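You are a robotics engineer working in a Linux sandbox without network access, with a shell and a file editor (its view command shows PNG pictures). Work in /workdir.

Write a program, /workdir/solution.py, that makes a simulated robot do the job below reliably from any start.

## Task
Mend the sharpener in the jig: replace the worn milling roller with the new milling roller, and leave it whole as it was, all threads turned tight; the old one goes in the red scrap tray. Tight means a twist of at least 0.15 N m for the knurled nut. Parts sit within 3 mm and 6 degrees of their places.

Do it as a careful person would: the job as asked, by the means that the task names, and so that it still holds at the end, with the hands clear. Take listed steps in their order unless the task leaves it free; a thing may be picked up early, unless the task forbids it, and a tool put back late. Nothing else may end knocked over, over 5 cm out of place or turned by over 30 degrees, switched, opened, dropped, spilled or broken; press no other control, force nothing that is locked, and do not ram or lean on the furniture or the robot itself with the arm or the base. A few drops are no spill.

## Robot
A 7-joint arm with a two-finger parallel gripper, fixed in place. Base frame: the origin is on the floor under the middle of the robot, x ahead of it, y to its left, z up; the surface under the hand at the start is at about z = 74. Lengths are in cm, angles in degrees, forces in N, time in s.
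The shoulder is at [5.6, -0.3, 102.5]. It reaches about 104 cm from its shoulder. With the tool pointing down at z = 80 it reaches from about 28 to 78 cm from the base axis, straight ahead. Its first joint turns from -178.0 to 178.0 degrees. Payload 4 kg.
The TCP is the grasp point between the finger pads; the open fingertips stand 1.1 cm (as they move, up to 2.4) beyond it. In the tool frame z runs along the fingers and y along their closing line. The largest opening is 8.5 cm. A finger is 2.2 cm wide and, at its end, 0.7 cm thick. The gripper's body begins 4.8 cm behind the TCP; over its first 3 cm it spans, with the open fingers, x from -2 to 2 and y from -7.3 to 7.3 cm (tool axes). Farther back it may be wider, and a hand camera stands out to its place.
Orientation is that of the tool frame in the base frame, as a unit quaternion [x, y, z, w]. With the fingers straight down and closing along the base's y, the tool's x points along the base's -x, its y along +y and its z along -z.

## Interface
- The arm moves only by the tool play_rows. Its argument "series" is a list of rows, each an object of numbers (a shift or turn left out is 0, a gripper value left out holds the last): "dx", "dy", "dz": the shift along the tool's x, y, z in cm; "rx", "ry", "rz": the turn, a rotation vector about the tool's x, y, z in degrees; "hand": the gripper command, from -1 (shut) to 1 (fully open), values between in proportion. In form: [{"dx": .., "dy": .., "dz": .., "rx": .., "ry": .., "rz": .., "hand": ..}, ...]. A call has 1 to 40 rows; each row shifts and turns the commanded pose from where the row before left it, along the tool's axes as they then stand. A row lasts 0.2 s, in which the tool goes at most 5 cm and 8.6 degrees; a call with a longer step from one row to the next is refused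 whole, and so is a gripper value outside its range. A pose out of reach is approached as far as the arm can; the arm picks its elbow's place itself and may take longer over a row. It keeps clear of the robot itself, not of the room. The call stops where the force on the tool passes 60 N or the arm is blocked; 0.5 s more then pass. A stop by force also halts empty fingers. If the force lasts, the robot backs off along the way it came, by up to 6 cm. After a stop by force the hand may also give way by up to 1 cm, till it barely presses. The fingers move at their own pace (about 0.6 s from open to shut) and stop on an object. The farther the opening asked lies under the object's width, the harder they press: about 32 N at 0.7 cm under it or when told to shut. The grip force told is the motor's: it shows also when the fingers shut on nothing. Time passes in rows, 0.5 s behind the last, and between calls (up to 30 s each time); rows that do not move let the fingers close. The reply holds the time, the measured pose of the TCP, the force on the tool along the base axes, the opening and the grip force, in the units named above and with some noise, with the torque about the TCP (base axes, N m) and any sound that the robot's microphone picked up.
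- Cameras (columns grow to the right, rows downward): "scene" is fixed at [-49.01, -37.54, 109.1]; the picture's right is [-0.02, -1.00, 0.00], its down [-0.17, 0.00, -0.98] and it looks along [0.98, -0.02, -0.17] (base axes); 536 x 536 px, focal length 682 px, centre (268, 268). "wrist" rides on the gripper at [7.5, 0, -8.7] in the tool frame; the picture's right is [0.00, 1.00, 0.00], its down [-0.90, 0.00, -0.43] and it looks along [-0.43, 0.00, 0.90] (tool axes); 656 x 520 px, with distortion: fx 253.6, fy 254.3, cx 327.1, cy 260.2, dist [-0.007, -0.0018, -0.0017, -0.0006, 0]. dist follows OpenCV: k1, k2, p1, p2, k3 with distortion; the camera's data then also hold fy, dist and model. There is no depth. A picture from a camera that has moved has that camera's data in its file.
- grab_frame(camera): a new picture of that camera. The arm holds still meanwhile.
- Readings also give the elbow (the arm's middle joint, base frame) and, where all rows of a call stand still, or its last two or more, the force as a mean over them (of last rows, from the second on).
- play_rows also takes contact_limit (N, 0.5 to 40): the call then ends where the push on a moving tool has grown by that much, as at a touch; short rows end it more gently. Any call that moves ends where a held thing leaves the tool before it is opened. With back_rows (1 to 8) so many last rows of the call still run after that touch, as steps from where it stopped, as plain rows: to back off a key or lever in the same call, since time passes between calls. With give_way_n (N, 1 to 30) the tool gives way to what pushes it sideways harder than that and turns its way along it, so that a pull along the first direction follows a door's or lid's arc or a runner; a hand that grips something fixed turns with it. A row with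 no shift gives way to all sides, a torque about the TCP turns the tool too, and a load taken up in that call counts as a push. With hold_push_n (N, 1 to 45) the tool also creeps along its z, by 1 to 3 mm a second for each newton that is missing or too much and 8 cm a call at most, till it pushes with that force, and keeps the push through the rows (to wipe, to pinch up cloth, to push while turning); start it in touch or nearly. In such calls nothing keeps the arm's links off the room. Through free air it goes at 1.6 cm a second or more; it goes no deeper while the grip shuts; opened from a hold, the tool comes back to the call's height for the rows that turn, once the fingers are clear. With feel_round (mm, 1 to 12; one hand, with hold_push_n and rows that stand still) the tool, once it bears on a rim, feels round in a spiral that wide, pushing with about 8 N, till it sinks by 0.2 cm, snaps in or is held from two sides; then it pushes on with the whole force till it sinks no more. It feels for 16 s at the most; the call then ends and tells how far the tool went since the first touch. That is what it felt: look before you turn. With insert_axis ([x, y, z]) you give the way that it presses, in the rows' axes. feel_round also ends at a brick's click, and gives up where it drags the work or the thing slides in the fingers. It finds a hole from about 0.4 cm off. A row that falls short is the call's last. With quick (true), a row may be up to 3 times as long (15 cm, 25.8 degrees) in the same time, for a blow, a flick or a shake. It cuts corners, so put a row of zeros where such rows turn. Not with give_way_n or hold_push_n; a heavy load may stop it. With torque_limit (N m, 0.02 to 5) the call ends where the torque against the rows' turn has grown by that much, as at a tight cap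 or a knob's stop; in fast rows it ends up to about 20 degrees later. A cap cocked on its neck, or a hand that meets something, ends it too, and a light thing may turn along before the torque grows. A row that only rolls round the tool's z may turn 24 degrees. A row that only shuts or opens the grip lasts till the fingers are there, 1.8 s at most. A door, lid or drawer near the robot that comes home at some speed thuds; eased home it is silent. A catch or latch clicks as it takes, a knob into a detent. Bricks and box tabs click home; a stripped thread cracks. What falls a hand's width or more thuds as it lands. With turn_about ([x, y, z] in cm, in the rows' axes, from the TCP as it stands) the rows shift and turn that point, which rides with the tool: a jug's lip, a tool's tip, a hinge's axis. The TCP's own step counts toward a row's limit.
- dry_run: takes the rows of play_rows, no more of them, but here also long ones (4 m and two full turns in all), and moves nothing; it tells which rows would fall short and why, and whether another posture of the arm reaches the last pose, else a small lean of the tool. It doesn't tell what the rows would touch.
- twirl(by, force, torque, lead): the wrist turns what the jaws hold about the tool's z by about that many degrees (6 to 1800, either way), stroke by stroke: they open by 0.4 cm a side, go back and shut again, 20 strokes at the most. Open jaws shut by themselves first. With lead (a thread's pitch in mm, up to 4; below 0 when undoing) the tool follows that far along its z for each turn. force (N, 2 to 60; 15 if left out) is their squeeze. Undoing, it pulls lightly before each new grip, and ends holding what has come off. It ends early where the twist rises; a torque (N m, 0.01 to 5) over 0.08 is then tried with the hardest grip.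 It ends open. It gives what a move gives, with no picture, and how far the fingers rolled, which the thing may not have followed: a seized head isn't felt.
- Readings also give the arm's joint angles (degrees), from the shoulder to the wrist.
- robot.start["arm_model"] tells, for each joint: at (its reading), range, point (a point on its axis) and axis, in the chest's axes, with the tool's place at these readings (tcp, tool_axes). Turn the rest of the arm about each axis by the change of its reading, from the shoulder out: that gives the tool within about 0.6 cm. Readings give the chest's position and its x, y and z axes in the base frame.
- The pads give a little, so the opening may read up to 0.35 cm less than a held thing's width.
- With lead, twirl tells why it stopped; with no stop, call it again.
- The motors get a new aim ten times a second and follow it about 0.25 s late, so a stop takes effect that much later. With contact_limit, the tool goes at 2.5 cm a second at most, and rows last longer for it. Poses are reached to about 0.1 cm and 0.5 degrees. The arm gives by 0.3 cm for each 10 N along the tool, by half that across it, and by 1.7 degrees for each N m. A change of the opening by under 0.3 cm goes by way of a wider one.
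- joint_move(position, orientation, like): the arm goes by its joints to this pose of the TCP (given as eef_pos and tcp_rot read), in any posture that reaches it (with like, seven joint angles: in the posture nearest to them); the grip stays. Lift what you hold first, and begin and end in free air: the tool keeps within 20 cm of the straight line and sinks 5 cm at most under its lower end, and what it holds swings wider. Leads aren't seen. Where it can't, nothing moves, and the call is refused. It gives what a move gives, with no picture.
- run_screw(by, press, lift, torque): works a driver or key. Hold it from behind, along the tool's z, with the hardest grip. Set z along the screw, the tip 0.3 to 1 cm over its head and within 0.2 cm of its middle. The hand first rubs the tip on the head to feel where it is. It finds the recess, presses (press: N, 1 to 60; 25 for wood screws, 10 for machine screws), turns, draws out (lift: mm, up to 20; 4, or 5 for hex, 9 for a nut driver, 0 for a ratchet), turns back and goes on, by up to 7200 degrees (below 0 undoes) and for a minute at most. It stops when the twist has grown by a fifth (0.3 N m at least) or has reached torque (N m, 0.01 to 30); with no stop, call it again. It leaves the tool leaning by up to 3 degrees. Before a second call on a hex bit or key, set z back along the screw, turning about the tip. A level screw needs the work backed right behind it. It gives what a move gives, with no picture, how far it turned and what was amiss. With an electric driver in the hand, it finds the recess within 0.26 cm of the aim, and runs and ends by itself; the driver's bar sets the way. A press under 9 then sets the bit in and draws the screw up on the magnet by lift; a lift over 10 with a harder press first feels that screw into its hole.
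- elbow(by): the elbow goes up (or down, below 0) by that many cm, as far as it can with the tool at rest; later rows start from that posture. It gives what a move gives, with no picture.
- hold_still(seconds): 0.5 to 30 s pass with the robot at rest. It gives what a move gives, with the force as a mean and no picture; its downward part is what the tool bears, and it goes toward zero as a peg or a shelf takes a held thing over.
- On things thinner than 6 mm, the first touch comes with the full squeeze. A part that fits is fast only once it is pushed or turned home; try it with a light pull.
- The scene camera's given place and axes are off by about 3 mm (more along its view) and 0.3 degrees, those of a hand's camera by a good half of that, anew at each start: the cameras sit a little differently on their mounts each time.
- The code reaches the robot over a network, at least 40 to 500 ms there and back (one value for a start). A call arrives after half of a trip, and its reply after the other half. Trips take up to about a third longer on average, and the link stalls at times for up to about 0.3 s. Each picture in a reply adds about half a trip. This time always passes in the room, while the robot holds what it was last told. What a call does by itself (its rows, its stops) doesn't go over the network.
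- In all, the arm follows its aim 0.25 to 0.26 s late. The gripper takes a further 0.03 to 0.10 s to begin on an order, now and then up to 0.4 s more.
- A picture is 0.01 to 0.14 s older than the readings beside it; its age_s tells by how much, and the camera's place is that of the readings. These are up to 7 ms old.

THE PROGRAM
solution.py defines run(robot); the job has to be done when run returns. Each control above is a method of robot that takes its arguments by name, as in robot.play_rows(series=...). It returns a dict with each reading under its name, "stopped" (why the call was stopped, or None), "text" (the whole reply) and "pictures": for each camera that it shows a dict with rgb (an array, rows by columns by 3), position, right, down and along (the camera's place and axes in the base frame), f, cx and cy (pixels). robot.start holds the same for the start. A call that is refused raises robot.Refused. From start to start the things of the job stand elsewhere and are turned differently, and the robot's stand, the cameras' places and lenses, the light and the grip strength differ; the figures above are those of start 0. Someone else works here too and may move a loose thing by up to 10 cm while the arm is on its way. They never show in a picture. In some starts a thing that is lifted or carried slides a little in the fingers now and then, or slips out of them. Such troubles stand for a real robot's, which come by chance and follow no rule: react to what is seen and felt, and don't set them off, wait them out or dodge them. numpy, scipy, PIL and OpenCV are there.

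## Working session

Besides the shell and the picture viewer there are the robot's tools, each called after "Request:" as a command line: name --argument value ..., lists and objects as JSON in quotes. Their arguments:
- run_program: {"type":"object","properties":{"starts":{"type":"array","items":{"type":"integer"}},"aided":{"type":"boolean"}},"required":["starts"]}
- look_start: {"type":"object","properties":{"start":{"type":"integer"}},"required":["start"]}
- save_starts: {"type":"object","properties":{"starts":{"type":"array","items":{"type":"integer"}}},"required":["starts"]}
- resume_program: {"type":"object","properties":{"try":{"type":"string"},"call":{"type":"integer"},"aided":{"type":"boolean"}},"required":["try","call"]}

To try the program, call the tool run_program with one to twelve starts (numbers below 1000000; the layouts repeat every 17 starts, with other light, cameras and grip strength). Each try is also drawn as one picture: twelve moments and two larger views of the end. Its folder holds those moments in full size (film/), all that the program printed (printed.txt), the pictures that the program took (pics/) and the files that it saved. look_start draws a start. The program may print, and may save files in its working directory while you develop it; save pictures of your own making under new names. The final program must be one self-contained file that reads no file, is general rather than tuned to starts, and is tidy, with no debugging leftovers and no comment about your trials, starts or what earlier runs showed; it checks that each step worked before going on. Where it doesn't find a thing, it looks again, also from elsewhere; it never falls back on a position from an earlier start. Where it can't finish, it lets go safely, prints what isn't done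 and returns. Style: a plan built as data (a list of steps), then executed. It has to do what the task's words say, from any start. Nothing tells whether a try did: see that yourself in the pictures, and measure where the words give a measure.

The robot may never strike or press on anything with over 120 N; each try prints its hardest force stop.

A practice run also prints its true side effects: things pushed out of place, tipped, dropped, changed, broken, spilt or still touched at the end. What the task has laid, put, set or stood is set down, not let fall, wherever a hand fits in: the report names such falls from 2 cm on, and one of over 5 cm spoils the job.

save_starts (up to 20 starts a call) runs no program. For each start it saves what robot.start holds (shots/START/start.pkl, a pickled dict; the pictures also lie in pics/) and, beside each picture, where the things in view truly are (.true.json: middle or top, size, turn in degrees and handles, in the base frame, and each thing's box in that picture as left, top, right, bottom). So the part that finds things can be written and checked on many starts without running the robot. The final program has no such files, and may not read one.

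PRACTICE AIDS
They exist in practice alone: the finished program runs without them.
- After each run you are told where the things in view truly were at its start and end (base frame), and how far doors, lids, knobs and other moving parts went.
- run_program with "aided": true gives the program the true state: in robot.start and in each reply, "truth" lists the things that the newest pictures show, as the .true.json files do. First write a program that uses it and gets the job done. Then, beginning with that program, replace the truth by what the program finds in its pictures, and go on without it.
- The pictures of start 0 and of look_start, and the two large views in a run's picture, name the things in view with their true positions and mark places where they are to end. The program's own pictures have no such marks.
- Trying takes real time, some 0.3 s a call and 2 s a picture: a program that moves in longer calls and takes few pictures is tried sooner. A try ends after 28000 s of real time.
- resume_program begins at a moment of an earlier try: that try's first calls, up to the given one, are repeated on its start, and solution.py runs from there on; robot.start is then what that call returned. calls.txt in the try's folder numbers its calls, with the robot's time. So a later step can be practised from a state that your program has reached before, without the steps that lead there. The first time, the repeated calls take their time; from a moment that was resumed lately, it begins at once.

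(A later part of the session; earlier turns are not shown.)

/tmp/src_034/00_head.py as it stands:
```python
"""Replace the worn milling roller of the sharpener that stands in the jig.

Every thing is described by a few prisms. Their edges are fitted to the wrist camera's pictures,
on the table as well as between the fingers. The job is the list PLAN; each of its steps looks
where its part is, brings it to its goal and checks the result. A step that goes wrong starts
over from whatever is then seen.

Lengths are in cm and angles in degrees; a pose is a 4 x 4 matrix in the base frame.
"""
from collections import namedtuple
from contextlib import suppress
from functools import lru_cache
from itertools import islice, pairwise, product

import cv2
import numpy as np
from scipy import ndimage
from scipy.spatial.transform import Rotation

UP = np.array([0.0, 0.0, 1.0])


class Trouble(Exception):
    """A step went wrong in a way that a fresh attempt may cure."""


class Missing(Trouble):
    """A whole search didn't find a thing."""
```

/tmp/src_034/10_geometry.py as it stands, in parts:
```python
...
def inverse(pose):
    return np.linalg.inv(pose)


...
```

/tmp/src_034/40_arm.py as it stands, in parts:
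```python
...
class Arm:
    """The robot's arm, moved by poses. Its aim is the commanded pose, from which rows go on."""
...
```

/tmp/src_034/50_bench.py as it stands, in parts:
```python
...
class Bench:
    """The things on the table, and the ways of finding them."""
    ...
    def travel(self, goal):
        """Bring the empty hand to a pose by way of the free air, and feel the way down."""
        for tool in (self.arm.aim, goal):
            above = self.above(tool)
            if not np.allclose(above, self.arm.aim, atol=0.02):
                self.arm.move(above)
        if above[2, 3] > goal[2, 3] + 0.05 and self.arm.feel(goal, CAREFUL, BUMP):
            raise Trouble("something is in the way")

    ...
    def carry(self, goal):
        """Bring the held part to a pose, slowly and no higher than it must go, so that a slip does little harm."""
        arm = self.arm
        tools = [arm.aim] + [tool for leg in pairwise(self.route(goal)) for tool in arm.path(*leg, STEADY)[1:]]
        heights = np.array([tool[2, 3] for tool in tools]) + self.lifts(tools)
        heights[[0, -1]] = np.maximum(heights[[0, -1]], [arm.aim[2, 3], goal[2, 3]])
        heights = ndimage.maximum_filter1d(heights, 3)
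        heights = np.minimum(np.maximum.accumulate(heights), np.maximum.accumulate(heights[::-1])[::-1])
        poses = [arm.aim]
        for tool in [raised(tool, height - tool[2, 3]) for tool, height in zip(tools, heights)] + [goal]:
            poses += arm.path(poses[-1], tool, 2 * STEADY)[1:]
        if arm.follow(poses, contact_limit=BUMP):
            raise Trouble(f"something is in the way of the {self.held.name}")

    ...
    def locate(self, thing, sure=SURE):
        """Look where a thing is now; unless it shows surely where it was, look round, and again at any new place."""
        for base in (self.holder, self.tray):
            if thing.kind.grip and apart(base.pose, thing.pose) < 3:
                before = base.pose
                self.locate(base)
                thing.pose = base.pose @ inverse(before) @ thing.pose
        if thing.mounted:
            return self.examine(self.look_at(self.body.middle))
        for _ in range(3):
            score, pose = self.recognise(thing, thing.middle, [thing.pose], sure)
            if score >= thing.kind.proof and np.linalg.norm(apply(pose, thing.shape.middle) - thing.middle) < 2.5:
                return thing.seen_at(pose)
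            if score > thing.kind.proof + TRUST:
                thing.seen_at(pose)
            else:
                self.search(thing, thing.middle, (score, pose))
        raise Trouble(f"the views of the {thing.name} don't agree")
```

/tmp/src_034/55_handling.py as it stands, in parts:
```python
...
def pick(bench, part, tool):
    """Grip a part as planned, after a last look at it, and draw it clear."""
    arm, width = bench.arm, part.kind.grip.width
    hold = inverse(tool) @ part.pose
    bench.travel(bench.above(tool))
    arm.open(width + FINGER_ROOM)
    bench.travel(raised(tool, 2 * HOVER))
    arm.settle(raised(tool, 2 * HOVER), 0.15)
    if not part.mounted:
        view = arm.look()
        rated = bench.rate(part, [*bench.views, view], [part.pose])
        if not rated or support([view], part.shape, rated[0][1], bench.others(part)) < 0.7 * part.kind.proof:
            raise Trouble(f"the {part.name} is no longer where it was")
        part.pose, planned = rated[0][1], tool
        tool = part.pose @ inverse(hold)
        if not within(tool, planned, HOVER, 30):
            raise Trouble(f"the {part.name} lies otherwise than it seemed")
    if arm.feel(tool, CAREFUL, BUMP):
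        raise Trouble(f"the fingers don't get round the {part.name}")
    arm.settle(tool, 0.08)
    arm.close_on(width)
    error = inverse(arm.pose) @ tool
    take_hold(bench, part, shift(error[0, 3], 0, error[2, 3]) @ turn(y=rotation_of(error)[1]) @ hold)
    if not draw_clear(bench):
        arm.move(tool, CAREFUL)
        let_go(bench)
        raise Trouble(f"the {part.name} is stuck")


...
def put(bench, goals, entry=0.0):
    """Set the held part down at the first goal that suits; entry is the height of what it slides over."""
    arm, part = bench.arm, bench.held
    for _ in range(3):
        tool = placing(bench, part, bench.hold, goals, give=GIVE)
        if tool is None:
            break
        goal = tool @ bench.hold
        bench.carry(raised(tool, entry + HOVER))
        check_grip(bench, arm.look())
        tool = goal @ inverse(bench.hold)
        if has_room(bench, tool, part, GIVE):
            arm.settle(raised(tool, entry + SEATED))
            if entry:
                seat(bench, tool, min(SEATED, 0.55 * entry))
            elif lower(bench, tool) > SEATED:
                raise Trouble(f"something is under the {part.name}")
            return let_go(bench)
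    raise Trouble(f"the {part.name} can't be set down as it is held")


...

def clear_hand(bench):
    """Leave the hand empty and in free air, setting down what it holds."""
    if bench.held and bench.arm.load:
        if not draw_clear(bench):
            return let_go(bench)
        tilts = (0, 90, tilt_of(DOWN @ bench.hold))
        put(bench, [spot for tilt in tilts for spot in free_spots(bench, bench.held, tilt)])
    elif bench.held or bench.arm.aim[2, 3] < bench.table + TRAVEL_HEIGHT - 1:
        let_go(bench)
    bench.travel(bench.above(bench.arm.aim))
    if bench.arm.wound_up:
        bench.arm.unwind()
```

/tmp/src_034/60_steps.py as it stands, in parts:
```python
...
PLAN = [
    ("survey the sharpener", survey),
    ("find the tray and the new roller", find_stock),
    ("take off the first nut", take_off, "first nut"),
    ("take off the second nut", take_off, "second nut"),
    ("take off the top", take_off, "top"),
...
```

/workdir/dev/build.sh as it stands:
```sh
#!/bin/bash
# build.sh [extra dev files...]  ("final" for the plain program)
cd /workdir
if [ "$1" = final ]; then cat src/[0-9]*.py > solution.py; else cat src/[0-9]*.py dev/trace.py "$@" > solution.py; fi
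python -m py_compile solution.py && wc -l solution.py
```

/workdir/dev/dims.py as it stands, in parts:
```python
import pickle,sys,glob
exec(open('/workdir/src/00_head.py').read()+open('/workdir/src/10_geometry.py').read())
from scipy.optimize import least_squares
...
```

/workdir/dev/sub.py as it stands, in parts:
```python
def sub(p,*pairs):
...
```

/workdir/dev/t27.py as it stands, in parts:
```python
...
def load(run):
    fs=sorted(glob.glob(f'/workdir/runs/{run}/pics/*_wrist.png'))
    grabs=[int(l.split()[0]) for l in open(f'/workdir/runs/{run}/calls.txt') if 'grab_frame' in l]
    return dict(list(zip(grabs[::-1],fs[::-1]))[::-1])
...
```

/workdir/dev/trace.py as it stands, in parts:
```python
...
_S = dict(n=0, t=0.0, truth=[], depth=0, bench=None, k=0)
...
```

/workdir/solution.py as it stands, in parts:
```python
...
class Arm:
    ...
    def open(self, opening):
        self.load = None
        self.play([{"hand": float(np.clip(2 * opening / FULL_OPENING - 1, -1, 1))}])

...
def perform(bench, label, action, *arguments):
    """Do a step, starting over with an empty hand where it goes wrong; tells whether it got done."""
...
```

```bash
cd /workdir; python - <<'E'
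exec(open('/workdir/dev/sub.py').read())
sub('00_head.py',('''class Missing(Trouble):''','''class Obstacle(Trouble):
    """The hand or its load met something that wasn't known to be there."""


class Missing(Trouble):'''))
sub('50_bench.py',('raise Trouble("something is in the way")','raise Obstacle("something is in the way")'),
 ('raise Trouble(f"something is in the way of the {self.held.name}")','raise Obstacle(f"something is in the way of the {self.held.name}")'),
 ('''        raise Trouble(f"the views of the {thing.name} don't agree")
''','''        raise Trouble(f"the views of the {thing.name} don't agree")

    def take_stock(self):
        """Look anew where all the loose parts are."""
        for thing in self.things.values():
            if thing.kind.grip and thing.pose is not None and not thing.mounted:
                with suppress(Trouble):
                    self.locate(thing)
'''))
sub('55_handling.py',('''raise Trouble(f"the fingers don't get round the {part.name}")''','''raise Obstacle(f"the fingers don't get round the {part.name}")'''),
 ('''raise Trouble(f"something is under the {part.name}")''','''raise Obstacle(f"something is under the {part.name}")'''))
sub('60_steps.py',('''            clear_hand(bench)
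            action(bench, *arguments)
''','''            clear_hand(bench)
            if troubles and isinstance(troubles[-1], Obstacle):
                bench.take_stock()
            action(bench, *arguments)
'''))
E
dev/build.sh final; awk 'length>120' solution.py | wc -l; cat src/10_geometry.py src/30_vision.py | head -480
```

```text
1653 solution.py
0

# ---------------------------------------------------------------------------------------------
# Poses and shapes
# ---------------------------------------------------------------------------------------------

def shift(x=0.0, y=0.0, z=0.0):
    pose = np.eye(4)
    pose[:3, 3] = x, y, z
    return pose


def turn(x=0.0, y=0.0, z=0.0):
    """The pose that turns by a rotation vector."""
    pose = np.eye(4)
    pose[:3, :3] = cv2.Rodrigues(np.radians([x, y, z]).astype(float))[0]
    return pose


def nudge(step):
    return shift(*step[:3]) @ turn(*step[3:6])


def inverse(pose):
    return np.linalg.inv(pose)


def apply(pose, points):
    return np.asarray(points, float) @ pose[:3, :3].T + pose[:3, 3]


def placed(pose, position):
    """The same orientation at another position."""
    pose = pose.copy()
    pose[:3, 3] = position
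    return pose


def raised(pose, height):
    return shift(z=height) @ pose


def pivoted(pose, frame, step):
    """The pose after a motion that is given in another frame."""
    return frame @ nudge(step) @ inverse(frame) @ pose


def rotation_of(pose):
    return Rotation.from_matrix(pose[:3, :3]).as_rotvec(degrees=True)


def heading(vector):
    return np.degrees(np.arctan2(vector[1], vector[0]))


def yaw_of(pose):
    return heading(pose[:3, 0])


def tilt_of(pose):
    return np.degrees(np.arccos(np.clip(pose[2, 2], -1, 1)))


def wrap(angle, period=360.0):
    return (angle + period / 2) % period - period / 2


def within(pose, goal, distance, angle):
    error = inverse(goal) @ pose
    return np.linalg.norm(error[:3, 3]) < distance and np.linalg.norm(rotation_of(error)) < angle


def apart(one, other):
    """Level distance between two poses."""
    return np.linalg.norm(one[:2, 3] - other[:2, 3])


def unit(vectors):
    return vectors / np.maximum(np.linalg.norm(vectors, axis=-1, keepdims=True), 1e-9)


def grid(*axes):
    return np.array(list(product(*axes)), float)


def around(extent, step):
    """Evenly spaced values on both sides of 0."""
    return step * np.arange(-round(extent / step), round(extent / step) + 1)


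# An upright prism over a rectangle with half sides a, b and corner radius r, centred at x, y.
# A "solid" shows edges and fills room, a "shell" only shows edges, a "bulk" only fills room, and
# a "hole" shows its rims and takes room away.
Prism = namedtuple("Prism", "a b r z0 z1 x y role", defaults=(0.0, 0.0, "solid"))


def cylinder(r, z0, z1, x=0.0, y=0.0, role="solid"):
    return Prism(r, r, r, z0, z1, x, y, role)


def outline(prism, step):
    """Points round a prism's base, and the outward normals there."""
    points, normals = [], []
    arc = int(np.clip(round(prism.r * 1.6 / step), 4, 12)) if prism.r > 0.1 else 0
    a, b = prism.a - prism.r, prism.b - prism.r
    corners = np.array([[a, b], [-a, b], [-a, -b], [a, -b], [a, b]])
    for k in range(4):
        side = round(np.linalg.norm(corners[k + 1] - corners[k]) / step)
        angles = np.r_[(np.arange(arc) + 0.5) / max(arc, 1), np.ones(side)]
        share = np.r_[np.zeros(arc), (np.arange(side) + 0.5) / max(side, 1)]
        normal = np.c_[np.cos((k + angles) * np.pi / 2), np.sin((k + angles) * np.pi / 2)]
        points.append(corners[k] + np.outer(share, corners[k + 1] - corners[k]) + prism.r * normal)
        normals.append(normal)
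    return np.vstack(points) + [prism.x, prism.y], np.vstack(normals)


class Shape:
    """A rigid thing made of prisms, in its own frame."""

    def __init__(self, *prisms, step=0.3):
        self.prisms, self.step = prisms, step
        self.outlines = [outline(prism, step) for prism in prisms]
        self.sizes = np.array([(prism._replace(z1=99) if prism.role == "hole" else prism)[:7] for prism in prisms])
        self.filled = np.array([prism.role in ("solid", "bulk") for prism in prisms])
        self.hollow = np.array([prism.role == "hole" for prism in prisms])
        self.skin = np.vstack([
            np.c_[points, np.full(len(points), z)]
            for prism, (points, _) in zip(prisms, self.outlines) if prism.role != "hole"
            for z in np.linspace(prism.z0, prism.z1, 2 + int((prism.z1 - prism.z0) / 2 / step))])
        self.middle = (self.skin.min(0) + self.skin.max(0)) / 2
        self.core = self.middle + 0.85 * (self.skin - self.middle)
        self.radius = np.linalg.norm(self.skin - self.middle, axis=1).max()

    def distance(self, points):
        """Signed distance of points from the shape."""
        a, b, r, z0, z1, x, y = self.sizes.T
        u = np.abs(points[..., 0, None] - x) - (a - r)
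        v = np.abs(points[..., 1, None] - y) - (b - r)
        side = np.hypot(np.maximum(u, 0), np.maximum(v, 0)) + np.minimum(np.maximum(u, v), 0) - r
        end = np.maximum(z0 - points[..., 2, None], points[..., 2, None] - z1)
        outside = np.hypot(np.maximum(side, 0), np.maximum(end, 0))
        each = outside + np.minimum(np.maximum(side, end), 0)
        return np.maximum(each[..., self.filled].min(-1), -each[..., self.hollow].min(-1, initial=np.inf))

    def hides(self, points, eye):
        """Which points the shape hides from the eye."""
        rays = unit(eye - points)
        nearest = np.einsum("ij,ij->i", self.middle - points, rays)
        miss = np.linalg.norm(points + nearest[:, None] * rays - self.middle, axis=1)
        travel = np.maximum(nearest - self.radius, 0.08)
        end = np.minimum(nearest + self.radius, np.linalg.norm(eye - points, axis=1))
        hidden = np.zeros(len(points), bool)
        going = np.flatnonzero((miss < self.radius) & (travel < end))
        while len(going):
            gap = self.distance(points[going] + travel[going, None] * rays[going])
            hidden[going] = gap < -0.012
            travel[going] += np.maximum(gap, 0.12)
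            going = going[~hidden[going] & (travel[going] < end[going])]
        return hidden

    def edges(self, eye):
        """Points on the edges that show from the eye, and the tangents there."""
        found = []
        for prism, (points, normals) in zip(self.prisms, self.outlines):
            if prism.role == "bulk":
                continue
            facing = np.einsum("ij,ij->i", normals, eye[:2] - points) > 0
            tangents = np.c_[-normals[:, 1], normals[:, 0], np.zeros(len(points))]
            for z, in_view in ((prism.z1, eye[2] > prism.z1), (prism.z0, eye[2] < prism.z0)):
                shown = in_view | (facing & (prism.role != "hole"))
                found.append((np.c_[points, np.full(len(points), z)][shown], tangents[shown]))
            if prism.role != "hole":
                count = max(2, round((prism.z1 - prism.z0) / self.step))
                heights = prism.z0 + (np.arange(count) + 0.5) / count * (prism.z1 - prism.z0)
                for k in np.flatnonzero(facing != np.roll(facing, 1)):
                    graze = np.tile((points[k] + points[k - 1]) / 2, (count, 1))
                    found.append((np.c_[graze, heights], np.tile(UP, (count, 1))))
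        points, tangents = (np.vstack(part) for part in zip(*found))
        shown = ~self.hides(points, eye)
        return points[shown], tangents[shown]


def bottom(shape, pose):
    return apply(pose, shape.skin)[:, 2].min()


def gap_between(shape, pose, others):
    """The least distance of a shape from other (shape, pose) pairs; below 0 where they overlap."""
    skin, gap = apply(pose, shape.skin), 5.0
    for other, at in others:
        local = apply(inverse(at), skin)
        local = local[np.linalg.norm(local - other.middle, axis=1) < other.radius + gap]
        if len(local):
            theirs = apply(inverse(pose) @ at, other.skin)
            gap = min(gap, other.distance(local).min(), shape.distance(theirs).min())
    return gap


# ---------------------------------------------------------------------------------------------
# Seeing
# ---------------------------------------------------------------------------------------------

FAINTEST_EDGE = 0.015
DIRECTIONS = 8
MOUNT_SPREAD, FIXED = (0.2, 0.2, 0.3, 0.25, 0.25, 0.25), (1e-4,) * 6
REACHES = (6, 4, 2.5, 1.5)     # pixels within which edges are sought, round by round

# Placed shapes that move as one, the frame that they move in, and how far they may be off in it.
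Group = namedtuple("Group", "members frame spread")


def camera_pose(picture):
    left, _, right = np.linalg.svd(np.array([picture["right"], picture["down"], picture["along"]]).T)
    pose = shift(*picture["position"])
    pose[:3, :3] = left @ right
    return pose


def sample(image, pixels):
    pixels = pixels.astype(np.float32)
    return cv2.remap(image, pixels[..., 0], pixels[..., 1], cv2.INTER_LINEAR, borderMode=cv2.BORDER_REPLICATE)


def edge_strength(dx, dy, nx, ny):
    """How much more the colour changes across a line with this normal than along it."""
    return np.sqrt(np.mean((dx * nx + dy * ny) ** 2, -1)) - np.sqrt(np.mean((dx * ny - dy * nx) ** 2, -1))


class View:
    """A picture of the wrist camera, with the places of camera and fingers."""

    def __init__(self, picture, mount, correction, opening):
        self.picture = picture
        self.tool = camera_pose(picture) @ inverse(mount)
        self.camera = camera_pose(picture) @ correction
        self.fingers = fingers(opening)
        self.colour = cv2.GaussianBlur(picture["rgb"].astype(np.float32), (0, 0), 0.7)
        level = cv2.GaussianBlur(self.colour.mean(2), (0, 0), 3)[..., None] + 30
        self.dx = cv2.Sobel(self.colour, -1, 1, 0, scale=1 / 8) / level
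        self.dy = cv2.Sobel(self.colour, -1, 0, 1, scale=1 / 8) / level
        self.size = np.array(self.colour.shape[1::-1])
        self.areas = None

    def project(self, points):
        local = apply(inverse(self.camera), points)
        depth = np.maximum(local[..., 2], 0.5)
        x, y = np.clip(local[..., 0] / depth, -3, 3), np.clip(local[..., 1] / depth, -3, 3)
        lens, square = self.picture, x * x + y * y
        k1, k2, p1, p2, _ = lens.get("dist", np.zeros(5))
        gain = 1 + square * (k1 + k2 * square) + 2 * p1 * y + 2 * p2 * x
        return np.stack([lens["f"] * (x * gain + p2 * square) + lens["cx"],
                         lens.get("fy", lens["f"]) * (y * gain + p1 * square) + lens["cy"]], -1)

    def pixels(self, points):
        """The columns and the rows of the pixels nearest to some points."""
        return np.clip(np.rint(self.project(points)), 0, self.size - 1).astype(int).T

    def scale_at(self, point):
        """Pixels for each cm."""
        return self.picture["f"] / np.linalg.norm(point - self.camera[:3, 3])

    def shows(self, points, others):
        """Which points lie in the picture, hidden neither by the fingers nor by the others."""
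        pixels = self.project(points)
        shown = np.all((pixels > 4) & (pixels < self.size - 5), axis=1)
        for shape, pose in [(self.fingers, self.tool), *others]:
            back = inverse(pose)
            shown[shown] = ~shape.hides(apply(back, points[shown]), apply(back, self.camera[:3, 3]))
        return shown

    def edges(self, shape, pose, others=None):
        """Points on a placed shape's edges and their normals in the picture; with others, those that show."""
        points, tangents = shape.edges(apply(inverse(pose), self.camera[:3, 3]))
        points, tangents = apply(pose, points), tangents @ pose[:3, :3].T
        along = self.project(points + 0.05 * tangents) - self.project(points)
        shown = np.linalg.norm(along, axis=1) > 0.04
        if others is not None:
            shown &= self.shows(points, others)
        return points[shown], unit(along[shown, ::-1] * [1, -1])

    def match(self, points, normals, reach):
        """How many pixels along its normal the picture's edge lies from each point; nan for none."""
        if not len(points):
            return np.zeros(0)
        steps = np.arange(-reach - 0.5, reach + 0.6, 0.5)
        pixels = self.project(points)[:, None] + steps[:, None] * normals[:, None]
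        nx, ny = normals.T[:, :, None, None]
        dx, dy = sample(self.dx, pixels), sample(self.dy, pixels)
        slope = np.sqrt(np.mean((dx * nx + dy * ny) ** 2, -1))
        before, here, after = slope[:, :-2], slope[:, 1:-1], slope[:, 2:]
        strength = edge_strength(dx, dy, nx, ny)[:, 1:-1]
        peaks = (here >= before) & (here > after) & (strength > FAINTEST_EDGE)
        merit = peaks * np.sqrt(np.abs(strength)) / (1 + (steps[1:-1] / reach) ** 2)
        best = np.arange(len(points)), merit.argmax(1)
        bend = np.minimum(before[best] - 2 * here[best] + after[best], -1e-9)
        offsets = steps[1:-1][best[1]] + 0.25 * (before[best] - after[best]) / bend
        return np.where(peaks[best], offsets, np.nan)

    def edge_maps(self, others, slack):
        """For each direction, how near each pixel is to an edge that the others don't account for."""
        unknown = np.ones(self.size[::-1], np.uint8)
        for prism, (points, _) in zip(self.fingers.prisms, self.fingers.outlines):
            corners = np.vstack([np.c_[points, np.full(len(points), z)] for z in (prism.z0, prism.z1)])
            cv2.fillConvexPoly(unknown, cv2.convexHull(self.project(apply(self.tool, corners)).astype(np.int32)), 0)
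        for index, other in enumerate(others):
            points, normals = self.edges(*other, without(others, index))
            for pixel, along in zip(self.project(points), 2.5 * normals[:, ::-1] * [1, -1]):
                cv2.line(unknown, np.rint(pixel - along).astype(int), np.rint(pixel + along).astype(int), 0, 2)
        unknown[[0, -1]] = unknown[:, [0, -1]] = 0
        disc = cv2.getStructuringElement(cv2.MORPH_ELLIPSE, (2 * slack + 1,) * 2)
        maps = []
        for angle in np.arange(DIRECTIONS) * np.pi / DIRECTIONS:
            strength = edge_strength(self.dx, self.dy, np.float32(np.cos(angle)), np.float32(np.sin(angle)))
            strength = np.clip(strength / FAINTEST_EDGE - 0.6, 0, None)
            maps.append(cv2.dilate(unknown * strength / (1 + strength), disc))
        return maps - 0.7 * np.mean(maps, 0)

    def plain_areas(self, points):
        """For each point, the number of the edgeless area of the picture in which it lies; 0 on an edge."""
        if self.areas is None:
            self.areas = ndimage.label(np.hypot(self.dx, self.dy).max(2) < 3 * FAINTEST_EDGE)[0]
        columns, rows = self.pixels(points)
        return self.areas[rows, columns]

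    def grain(self):
        """The picture's slopes with all but the fine detail taken out."""
        slopes = np.dstack([self.dx.mean(2), self.dy.mean(2)])
        return slopes - cv2.GaussianBlur(slopes, (0, 0), 1.5)

    def levers(self, frame, points, normals):
        """Pixels that the points move along their normals for each of a frame's six small motions."""
        here = self.project(points)
        pull = np.stack([np.sum((self.project(points + 0.01 * axis) - here) * normals, 1) / 0.01
                         for axis in frame[:3, :3].T], 1)
        return np.c_[pull, np.radians(np.cross(apply(inverse(frame), points), pull))]


def without(items, index):
    return items[:index] + items[index + 1:]


def best_first(rated):
    return sorted(rated, key=lambda pair: -pair[0])


def fit(views, groups, others, reaches=REACHES, mount_spread=FIXED):
    """Move groups, and the camera on its mount, till the edges lie on those of the pictures.

    Returns each group's motion and the camera's; the views keep the latter.
    """
    stiffness = np.concatenate([group.spread for group in groups] + [mount_spread]) ** -2.0
    state = np.zeros(len(stiffness))
    cameras = [view.camera for view in views]
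    motions = [np.eye(4)] * len(groups)
    owners = [k for k, group in enumerate(groups) for _ in group.members]
    for reach in reaches:
        members = [(shape, motion @ pose) for group, motion in zip(groups, motions) for shape, pose in group.members]
        levers, offsets = [], []
        for view, (index, k) in product(views, enumerate(owners)):
            points, normals = view.edges(*members[index], without(members, index) + others)
            found = view.match(points, normals, reach)
            points, normals = points[np.isfinite(found)], normals[np.isfinite(found)]
            lever = np.zeros((len(points), len(state)))
            lever[:, 6 * k:6 * k + 6] = view.levers(groups[k].frame @ shift(*state[6 * k:6 * k + 3]), points, normals)
            lever[:, -6:] = -view.levers(view.camera, points, normals)
            levers.append(lever)
            offsets.append(found[np.isfinite(found)])
        levers, offsets = np.vstack(levers), np.concatenate(offsets)
        step = np.zeros(len(state))
        for width in np.geomspace(reach, max(reach / 4, 0.4), 8):
            weighted = levers.T / (1 + ((offsets - levers @ step) / width) ** 2)
            step = np.linalg.solve(weighted @ levers + np.diag(stiffness), weighted @ offsets - stiffness * state)
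        state += step
        motions = [group.frame @ nudge(state[6 * k:]) @ inverse(group.frame) for k, group in enumerate(groups)]
        for view, camera in zip(views, cameras):
            view.camera = camera @ nudge(state[-6:])
    return motions, nudge(state[-6:])


def fitted(views, shape, pose, frame, spread, others, reaches=REACHES):
    """The pose of a single shape, fitted to the pictures."""
    return fit(views, [Group([(shape, pose)], frame, spread)], others, reaches)[0][0] @ pose


def support(views, shape, pose, others):
    """The share of a placed shape's visible edges that the pictures bear out."""
    found = np.concatenate([view.match(*view.edges(shape, pose, others), 1.5) for view in views])
    found = np.nan_to_num(found, nan=9.0)
    return np.sum(1 / (1 + found ** 4)) / max(len(found), 20 * len(views))


def tone(views, shape, pose, others):
    """The colour at a placed shape: red over blue, green over blue, and its lightness beside the table's."""
    colours = []
    for view in views:
        points = apply(pose, shape.core)
        points = points[view.shows(points, others)]
        if len(points):
            colours.append(sample(view.colour, view.project(points)[None])[0] / np.percentile(view.colour, 80))
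    if not colours:
        return np.full(3, np.nan)
    red, green, blue = np.vstack(colours).T
    return np.median([*([red, green] - blue) / (red + blue + 0.05), green], axis=1)


def lying_roller(views, pose):
    """A lying roller's pose put right: its flutes tell it from its shadow, and its rims tell its ends apart."""
    def flutes(at):
        points = apply(at, ROLLER.core[::3])
        return sum(np.sqrt(np.linalg.norm(sample(grain, view.project(points)[None]), axis=2)).mean()
                   for view, grain in grains)

    def rims(at):
        total = 0
        for view, grain in grains:
            arc = np.radians(heading(apply(inverse(at), view.camera[:3, 3])) + around(50, 5))
            rim = 0.62 * np.c_[np.cos(arc), np.sin(arc), np.zeros(len(arc))]
            points = apply(at, [rim + z * UP for z in ROLLER_RIMS])
            pixels = view.project(points)
            along = unit(view.project(points + 0.05 * at[:3, 2]) - pixels)
            total += np.sqrt(np.abs(np.sum(sample(grain, pixels) * along, 2)).mean(1)).sum()
        return total

    grains, middle = [(view, view.grain()) for view in views], shift(*ROLLER.middle)
    for step in (0.6, 0.25, 0.1):
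        frame, trials = shift(*apply(pose, ROLLER.middle)), grid(*[around(2 * step, step)] * 3)
        pose = max((pivoted(pose, frame, (x, y, 0, 0, 0, 10 * yaw)) for x, y, yaw in trials), key=flutes)
    return max((pose @ middle @ shift(z=slide) @ turn(y=flip) @ inverse(middle)
                for slide, flip in product(around(0.5, 0.05), (0, 180))), key=rims)


def scan(views, shape, turns, centres, shifts, others):
    """For each orientation and each centre, where a shape best rests near it; the likeliest poses first."""
    maps = [view.edge_maps(others, max(1, round(0.25 * view.scale_at(np.mean(centres, 0))))) for view in views]
    rated = []
    for orientation, centre in product(list(turns), centres):
        pose, scores = resting(shape, orientation, centre), 0
        for view, edge_map in zip(views, maps):
            points, normals = view.edges(shape, pose)
            some = slice(None, None, 1 + len(points) // 80)
            columns, rows = view.pixels(points[some] + shifts[:, None])
            directions = np.rint(np.arctan2(normals[some, 1], normals[some, 0]) / np.pi * DIRECTIONS).astype(int)
            scores = scores + edge_map[directions[:, None] % DIRECTIONS, rows, columns].mean(0)
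        rated.append((scores.max(), shift(*shifts[scores.argmax()]) @ pose))
    return [pose for _, pose in best_first(rated)]


def red_spot(picture, height):
    """Where the largest red patch of a picture lies at a height, or None."""
    red, green, blue = cv2.GaussianBlur(picture["rgb"], (0, 0), 1).astype(float).transpose(2, 0, 1)
    labels, count = ndimage.label(red > 2.4 * np.maximum(green, blue) + 15)
    if count == 0:
        return None
    row, column = np.argwhere(labels == 1 + np.bincount(labels.ravel())[1:].argmax()).mean(0)
    camera = camera_pose(picture)
    ray = camera[:3, :3] @ [column - picture["cx"], row - picture["cy"], picture["f"]]
    return camera[:3, 3] + ray * (height - camera[2, 3]) / ray[2] if ray[2] < 0 else None
```

```bash
cd /workdir; cat > dev/stress3.py <<'E'
_DROP = dict(on=False, done=False, bump=False)
_follow, _carry = Arm.follow, Bench.carry
def _carry2(b, goal):
    _DROP['on'] = b.held.name == 'top' and not _DROP['done']
    if b.held.name == 'ring gear' and not _DROP['bump']:
        _DROP['bump'] = True; raise Obstacle('test bump')
    _carry(b, goal)
def _follow2(arm, poses, **limits):
    if not _DROP['on']: return _follow(arm, poses, **limits)
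    _DROP.update(on=False, done=True); b = _S['bench']
    k = next(i for i, p in enumerate(poses) if abs((inverse(b.jig.pose) @ p @ b.hold)[0, 3]) > 5.5)
    _follow(arm, poses[:k + 1], **limits)
    width = arm.opening; arm.open(width + 0.7); arm.open(width - 1)
    raise Trouble('dropped')
Bench.carry, Arm.follow = _carry2, _follow2
PLAN[:] = [s for s in PLAN if not any(w in s[0] for w in ('worn', 'put', 'screw on'))]
E
dev/build.sh dev/stress3.py
```

```text
1748 solution.py
```

Request:
run_program --starts '[4]' --aided true

```text
start 4: the program ran to its end; ended at 676 s after 265 calls; force stops 0; side effects: none; picture: runs/035_start4/film.png
truly, at the start (base frame, cm): new milling roller middle [22.7, -56.8, 78.3], turned -100.0 degrees; ring gear middle [39.6, -52.3, 85.3], turned -135.0 degrees; sharpener top middle [39.6, -52.3, 87.0], turned -135.0 degrees; knurled nut middle [42.4, -49.5, 88.3], turned -135.0 degrees; knurled nut middle [36.8, -55.1, 88.3], turned -135.0 degrees; worn milling roller middle [38.8, -51.5, 83.6], turned -135.0 degrees; red scrap tray top [29.7, -70.7, 74.4], turned -135.0 degrees
truly, at the end (base frame, cm): new milling roller middle [22.7, -56.8, 78.3], turned -100.0 degrees; ring gear middle [49.1, -40.7, 74.4], turned -130.0 degrees; sharpener top middle [60.9, -36.6, 75.3], turned -148.0 degrees; knurled nut middle [52.4, -28.2, 75.2], turned 28.0 degrees; knurled nut middle [56.6, -32.5, 75.2], turned 32.0 degrees; worn milling roller middle [38.8, -51.6, 83.6], turned -135.0 degrees; red scrap tray top [29.7, -70.7, 74.4], turned -135.0 degrees; sharpener body middle [39.6, -52.3, 81.5], turned -135.0 degrees; leaflet middle [61.5, -57.5, 87.3], turned -131.0 degrees; roller holder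 middle [22.7, -56.8, 75.6], turned -100.0 degrees; scrap tray middle [29.7, -70.7, 75.4], turned -135.0 degrees
take off the top: dropped
take off the ring gear: test bump
take off the ring gear: the part slipped out of the fingers
take off the ring gear: the part slipped out of the fingers
The sharpener is mended.
```

```bash
cd /workdir; grep -v '      \.' runs/035_start4/log.txt | cut -c1-190 | sed -n '1,200p' | tail -110
```

```text
   0    0.0  ===== survey the sharpener
   3    2.8   rate sharpener 1 views 10 guesses [0.73 0.73 0.73 0.73] [ 39.65 -52.22  74.  ] t0.0 y45.1 tone [0.05 0.03 0.43] 
  13   34.8   examine [ 39.6  -52.32  74.  ] t0.0 y-135.1 in jig [ 0.03 -0.  ] corr [0.01 0.01 0.23] [-0.11  0.02  0.01] ERR [ 0.   -0.02  0.05] true tilt 0 dyaw -0.1 {'body': 0.33, 'first '
  19   48.5   push True short by [ 0.06 -0.01  1.45]
  21   52.2   examine [ 39.6  -52.32  74.  ] t0.0 y-135.1 in jig [ 0.03 -0.  ] corr [0.01 0.01 0.23] [-0.11  0.02  0.02] ERR [ 0.   -0.02  0.05] true tilt 0 dyaw -0.1 {'body': 0.33, 'first '
  21   52.2   examine [ 39.6  -52.32  74.  ] t0.0 y-135.1 in jig [ 0.03 -0.  ] corr [0.01 0.01 0.23] [-0.11  0.01  0.02] ERR [ 0.   -0.02  0.05] true tilt 0 dyaw -0.1 {'body': 0.33, 'first '
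  21   52.2  ===== find the tray and the new roller
  22   55.6   SEARCH scrap tray [ 39.6  -52.32  81.55]
  24   57.5    rate scrap tray 1 views 10 guesses [0.67 0.67 0.67 0.67] [ 29.67 -70.81  74.  ] t0.0 y45.4 tone [0.8  0.04 0.09] ERR [-0.03 -0.11 -0.05] true tilt 0 dyaw 0.4
  28   71.7     rate scrap tray 2 views 1 guesses [0.59] [ 29.93 -70.92  74.  ] t0.0 y44.9 tone [0.7  0.04 0.14] ERR [ 0.23 -0.22 -0.05] true tilt 0 dyaw -0.1
  28   71.7     rate scrap tray 2 views 15 guesses [0.73 0.73 0.73 0.59] [ 29.72 -70.71  74.  ] t0.0 y44.8 tone [0.69 0.04 0.14] ERR [ 0.02 -0.01 -0.05] true tilt 0 dyaw -0.2
  28   71.7    recognise scrap tray 0.73 [ 29.72 -70.71  74.  ] t0.0 y44.8 ERR [ 0.02 -0.01 -0.05] true tilt 0 dyaw -0.2 cpu 3.0
  28   71.7   SEARCH roller holder [ 39.6  -52.32  81.55]
  30   77.2    rate roller holder 1 views 10 guesses [0.77 0.76 0.76] [ 22.76 -56.69  74.  ] t0.0 y79.8 tone [0.39 0.21 0.7 ] ERR [0.06 0.11 0.  ] true tilt 0 dyaw -0.2
  34   86.3     rate roller holder 2 views 1 guesses [0.94] [ 22.71 -56.74  74.  ] t0.0 y79.9 tone [0.37 0.19 0.96] ERR [0.01 0.06 0.  ] true tilt 0 dyaw -0.1
  34   86.3    recognise roller holder 0.94 [ 22.71 -56.74  74.  ] t0.0 y79.9 ERR [0.01 0.06 0.  ] true tilt 0 dyaw -0.1 cpu 0.2
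  34   86.3  ===== take off the first nut
  40   98.3   examine [ 39.61 -52.32  74.  ] t0.0 y-135.1 in jig [0.02 0.02] corr [0.01 0.01 0.23] [-0.11  0.01  0.02] ERR [ 0.01 -0.02  0.05] true tilt 0 dyaw -0.1 {'body': 0.4, 'first ': 0
  83  210.0   push False short by [-0.04  0.01  0.13]
  83  210.0   PUT first nut [ 52.33 -28.25  74.  ] t0.0 y-135.0
  85  224.5    grip first nut moved [-0.01  0.    0.03] tip 0.1 support 0.62 ERR [-0.07 -0.07  0.04] true tilt 0
  92  234.0    push True short by [-0.01  0.06  0.72]
 101  248.1    rate first nut 2 views 1 guesses [0.81] [ 52.39 -28.24  74.  ] t0.0 y105.0 tone [0.07 0.04 0.35] ERR [-0.01 -0.04  0.  ] true tilt 0
 101  248.1   recognise first nut 0.81 [ 52.39 -28.24  74.  ] t0.0 y105.0 ERR [-0.01 -0.04  0.  ] true tilt 0 cpu 0.3
 101  248.1  ===== take off the second nut
 107  259.0   examine [ 39.59 -52.35  74.  ] t0.0 y-134.5 in jig [0.05 0.01] corr [0.01 0.01 0.23] [-0.11  0.01  0.02] ERR [-0.01 -0.05  0.05] true tilt 0 dyaw -0.5 {'body': 0.55, 'second': 
 150  377.0   push False short by [-0.01  0.09  0.14]
 150  377.0   PUT second nut [ 56.61 -32.53  74.  ] t0.0 y-135.1
 152  394.2    grip second nut moved [-0.09  0.01 -0.03] tip 0.2 support 0.77 ERR [-0.03 -0.09 -0.04] true tilt 0
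 157  402.2    push True short by [0.02 0.05 0.65]
 166  416.3    rate second nut 2 views 1 guesses [0.9] [ 56.64 -32.49  74.  ] t0.0 y104.7 tone [0.07 0.04 0.35] ERR [0.04 0.01 0.  ] true tilt 0
 166  416.3   recognise second nut 0.90 [ 56.64 -32.49  74.  ] t0.0 y104.7 ERR [0.04 0.01 0.  ] true tilt 0 cpu 0.2
 166  416.3  ===== take off the top
 172  426.9   examine [ 39.51 -52.39  74.  ] t0.0 y-135.2 in jig [ 0.1  -0.04] corr [0.01 0.01 0.23] [-0.11  0.01  0.02] ERR [-0.09 -0.09  0.05] true tilt 0 dyaw -0.2 {'body': 0.39, 'top': 0
 173  426.9   plan top t0 8 goals t0 [ 39.51 -52.39  87.84] lean 0 twist 102 cpu 0.1
 173  426.9   PICK top
 182  442.6    push False short by [-0.01  0.04  0.08]
 182  442.6   PUT top [ 43.88 -33.96  74.  ] t0.0 y-135.1
 185  448.5   !! put Trouble('dropped')
 193  462.1    rate top 2 views 1 guesses []
 193  462.1    rate top 2 views 30 guesses []
 193  462.1   recognise top 0.00 cpu 33.0
 193  462.1   SEARCH top [ 44.15 -47.79  90.7 ]
 195  495.1    rate top 1 views 60 guesses [0.86 0.86 0.86 0.81] [ 60.89 -36.58  74.  ] t0.0 y31.8 tone [0.03 0.03 1.33] ERR [-0.01  0.02  0.  ] true tilt 0 dyaw -0.2
 199  533.2     rate top 2 views 1 guesses [0.92] [ 60.86 -36.58  74.  ] t0.0 y31.7 tone [0.04 0.03 1.25] ERR [-0.04  0.02  0.  ] true tilt 0 dyaw -0.3
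 199  533.2    recognise top 0.92 [ 60.86 -36.58  74.  ] t0.0 y31.7 ERR [-0.04  0.02  0.  ] true tilt 0 dyaw -0.3 cpu 0.3
 203  539.1    rate top 2 views 1 guesses [0.93] [ 60.87 -36.6   74.  ] t0.0 y-148.2 tone [0.04 0.03 1.25] ERR [-0.03  0.    0.  ] true tilt 0 dyaw -0.2
 203  539.1   recognise top 0.93 [ 60.87 -36.6   74.  ] t0.0 y-148.2 ERR [-0.03  0.    0.  ] true tilt 0 dyaw -0.2 cpu 0.3
 203  539.1  ===== take off the ring gear
 209  549.6   examine [ 39.52 -52.37  74.  ] t0.0 y-135.3 in jig [ 0.11 -0.04] corr [0.01 0.01 0.23] [-0.11  0.01  0.02] ERR [-0.08 -0.07  0.05] true tilt 0 dyaw -0.3 {'body': 0.46, 'ring g'
 210  549.6   plan ring gear t0 8 goals t0 [ 39.52 -52.37  86.98] lean 0 twist 102 cpu 0.0
 210  549.6   PICK ring gear
 222  569.0    push False short by [0.01 0.02 0.07]
 222  569.0   PUT ring gear [ 46.72 -36.77  74.  ] t0.0 y-135.1
 222  569.0   !! put Obstacle('test bump')
 225  572.7   push False short by [-0.04  0.    0.17]
 225  572.7   PUT ring gear [ 46.72 -36.77  74.  ] t0.0 y-135.1
 226  579.2   !! put Trouble('the part slipped out of the fingers')
 234  592.7    rate ring gear 2 views 1 guesses []
 234  592.7    rate ring gear 2 views 30 guesses [0.87 0.87 0.87 0.87] [ 47.29 -44.74  75.33] t15.3 y39.5 tone [ 0.   -0.    0.86] ERR [-0.04 -0.07 -0.09] true tilt 16 dyaw -0.5
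 234  592.7   recognise ring gear 0.87 [ 47.29 -44.74  75.33] t15.3 y39.5 ERR [-0.04 -0.07 -0.09] true tilt 16 dyaw -0.5 cpu 21.2
 238  619.5    rate ring gear 2 views 1 guesses [0.84] [ 47.28 -44.74  75.4 ] t15.5 y-140.7 tone [ 0.   -0.    0.86] ERR [-0.04 -0.07 -0.01] true tilt 16 dyaw -0.7
 238  619.5   recognise ring gear 0.84 [ 47.28 -44.74  75.4 ] t15.5 y-140.7 ERR [-0.04 -0.07 -0.01] true tilt 16 dyaw -0.7 cpu 0.2
 239  619.5   plan ring gear t16 8 goals t0 [ 47.69 -44.37  77.4 ] lean 16 twist 78 cpu 0.1
 239  619.5   PICK ring gear
 244  631.5    rate ring gear 3 views 1 guesses [0.84] [ 47.29 -44.75  75.42] t15.7 y-140.6 tone [-0.   -0.    0.85] ERR [-0.04 -0.07  0.  ] true tilt 16 dyaw -0.6
 251  646.9    push False short by [0.1  0.01 0.11]
 251  646.9   PUT ring gear [ 46.72 -36.77  74.  ] t0.0 y-135.1
 252  652.4   !! put Trouble('the part slipped out of the fingers')
 261  667.3    rate ring gear 2 views 1 guesses []
 261  667.3    rate ring gear 2 views 20 guesses [0.79 0.79 0.79 0.59] [ 49.17 -40.75  74.  ] t0.0 y49.8 tone [ 0.   -0.    0.83] ERR [ 0.07 -0.05  0.  ] true tilt 0 dyaw -0.2
 261  667.3   recognise ring gear 0.79 [ 49.17 -40.75  74.  ] t0.0 y49.8 ERR [ 0.07 -0.05  0.  ] true tilt 0 dyaw -0.2 cpu 2.8
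 265  675.9    rate ring gear 2 views 1 guesses [0.8] [ 49.18 -40.75  74.  ] t0.0 y-130.1 tone [ 0.   -0.    0.83] ERR [ 0.08 -0.05  0.  ] true tilt 0 dyaw -0.1
 265  675.9   recognise ring gear 0.80 [ 49.18 -40.75  74.  ] t0.0 y-130.1 ERR [ 0.08 -0.05  0.  ] true tilt 0 dyaw -0.1 cpu 0.2
 265  675.9  ===== clear the hand
 265  675.9  END cpu 162
```

```bash
cd /workdir; dev/build.sh final; cp solution.py /tmp/solution_036.py; cp -r src /tmp/src_036; awk 'length>120' solution.py | wc -l; grep -n -i 'truth\|pickle\|open(' solution.py | grep -v 'arm.open\|self.open\|def open'; python - <<'E'
import numpy as np, pickle, types, glob
import solution as S
start = pickle.load(open(sorted(glob.glob('shots/*/start.pkl'))[0], 'rb'))
class R:
    class Refused(Exception): pass
R.start = start
b = S.Bench(R)
for t in b.things.values(): t.pose = np.eye(4)
b.things['worn roller'].pose = None; b.things['ring gear'].mounted = True
seen = []
def loc(t, **k):
    seen.append(t.name)
    if t.name == 'second nut': raise S.Missing('x')
b.locate = loc; S.clear_hand = lambda b: None
n = [0]
def act(b):
    n[0] += 1
    if n[0] == 1: raise S.Obstacle('bump')
    if n[0] == 2: raise S.Trouble('other')
print(S.perform(b, 'test', act), seen)
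E
```

```text
1653 solution.py
0
test: bump
test: other
True ['first nut', 'second nut', 'top', 'new roller']
```

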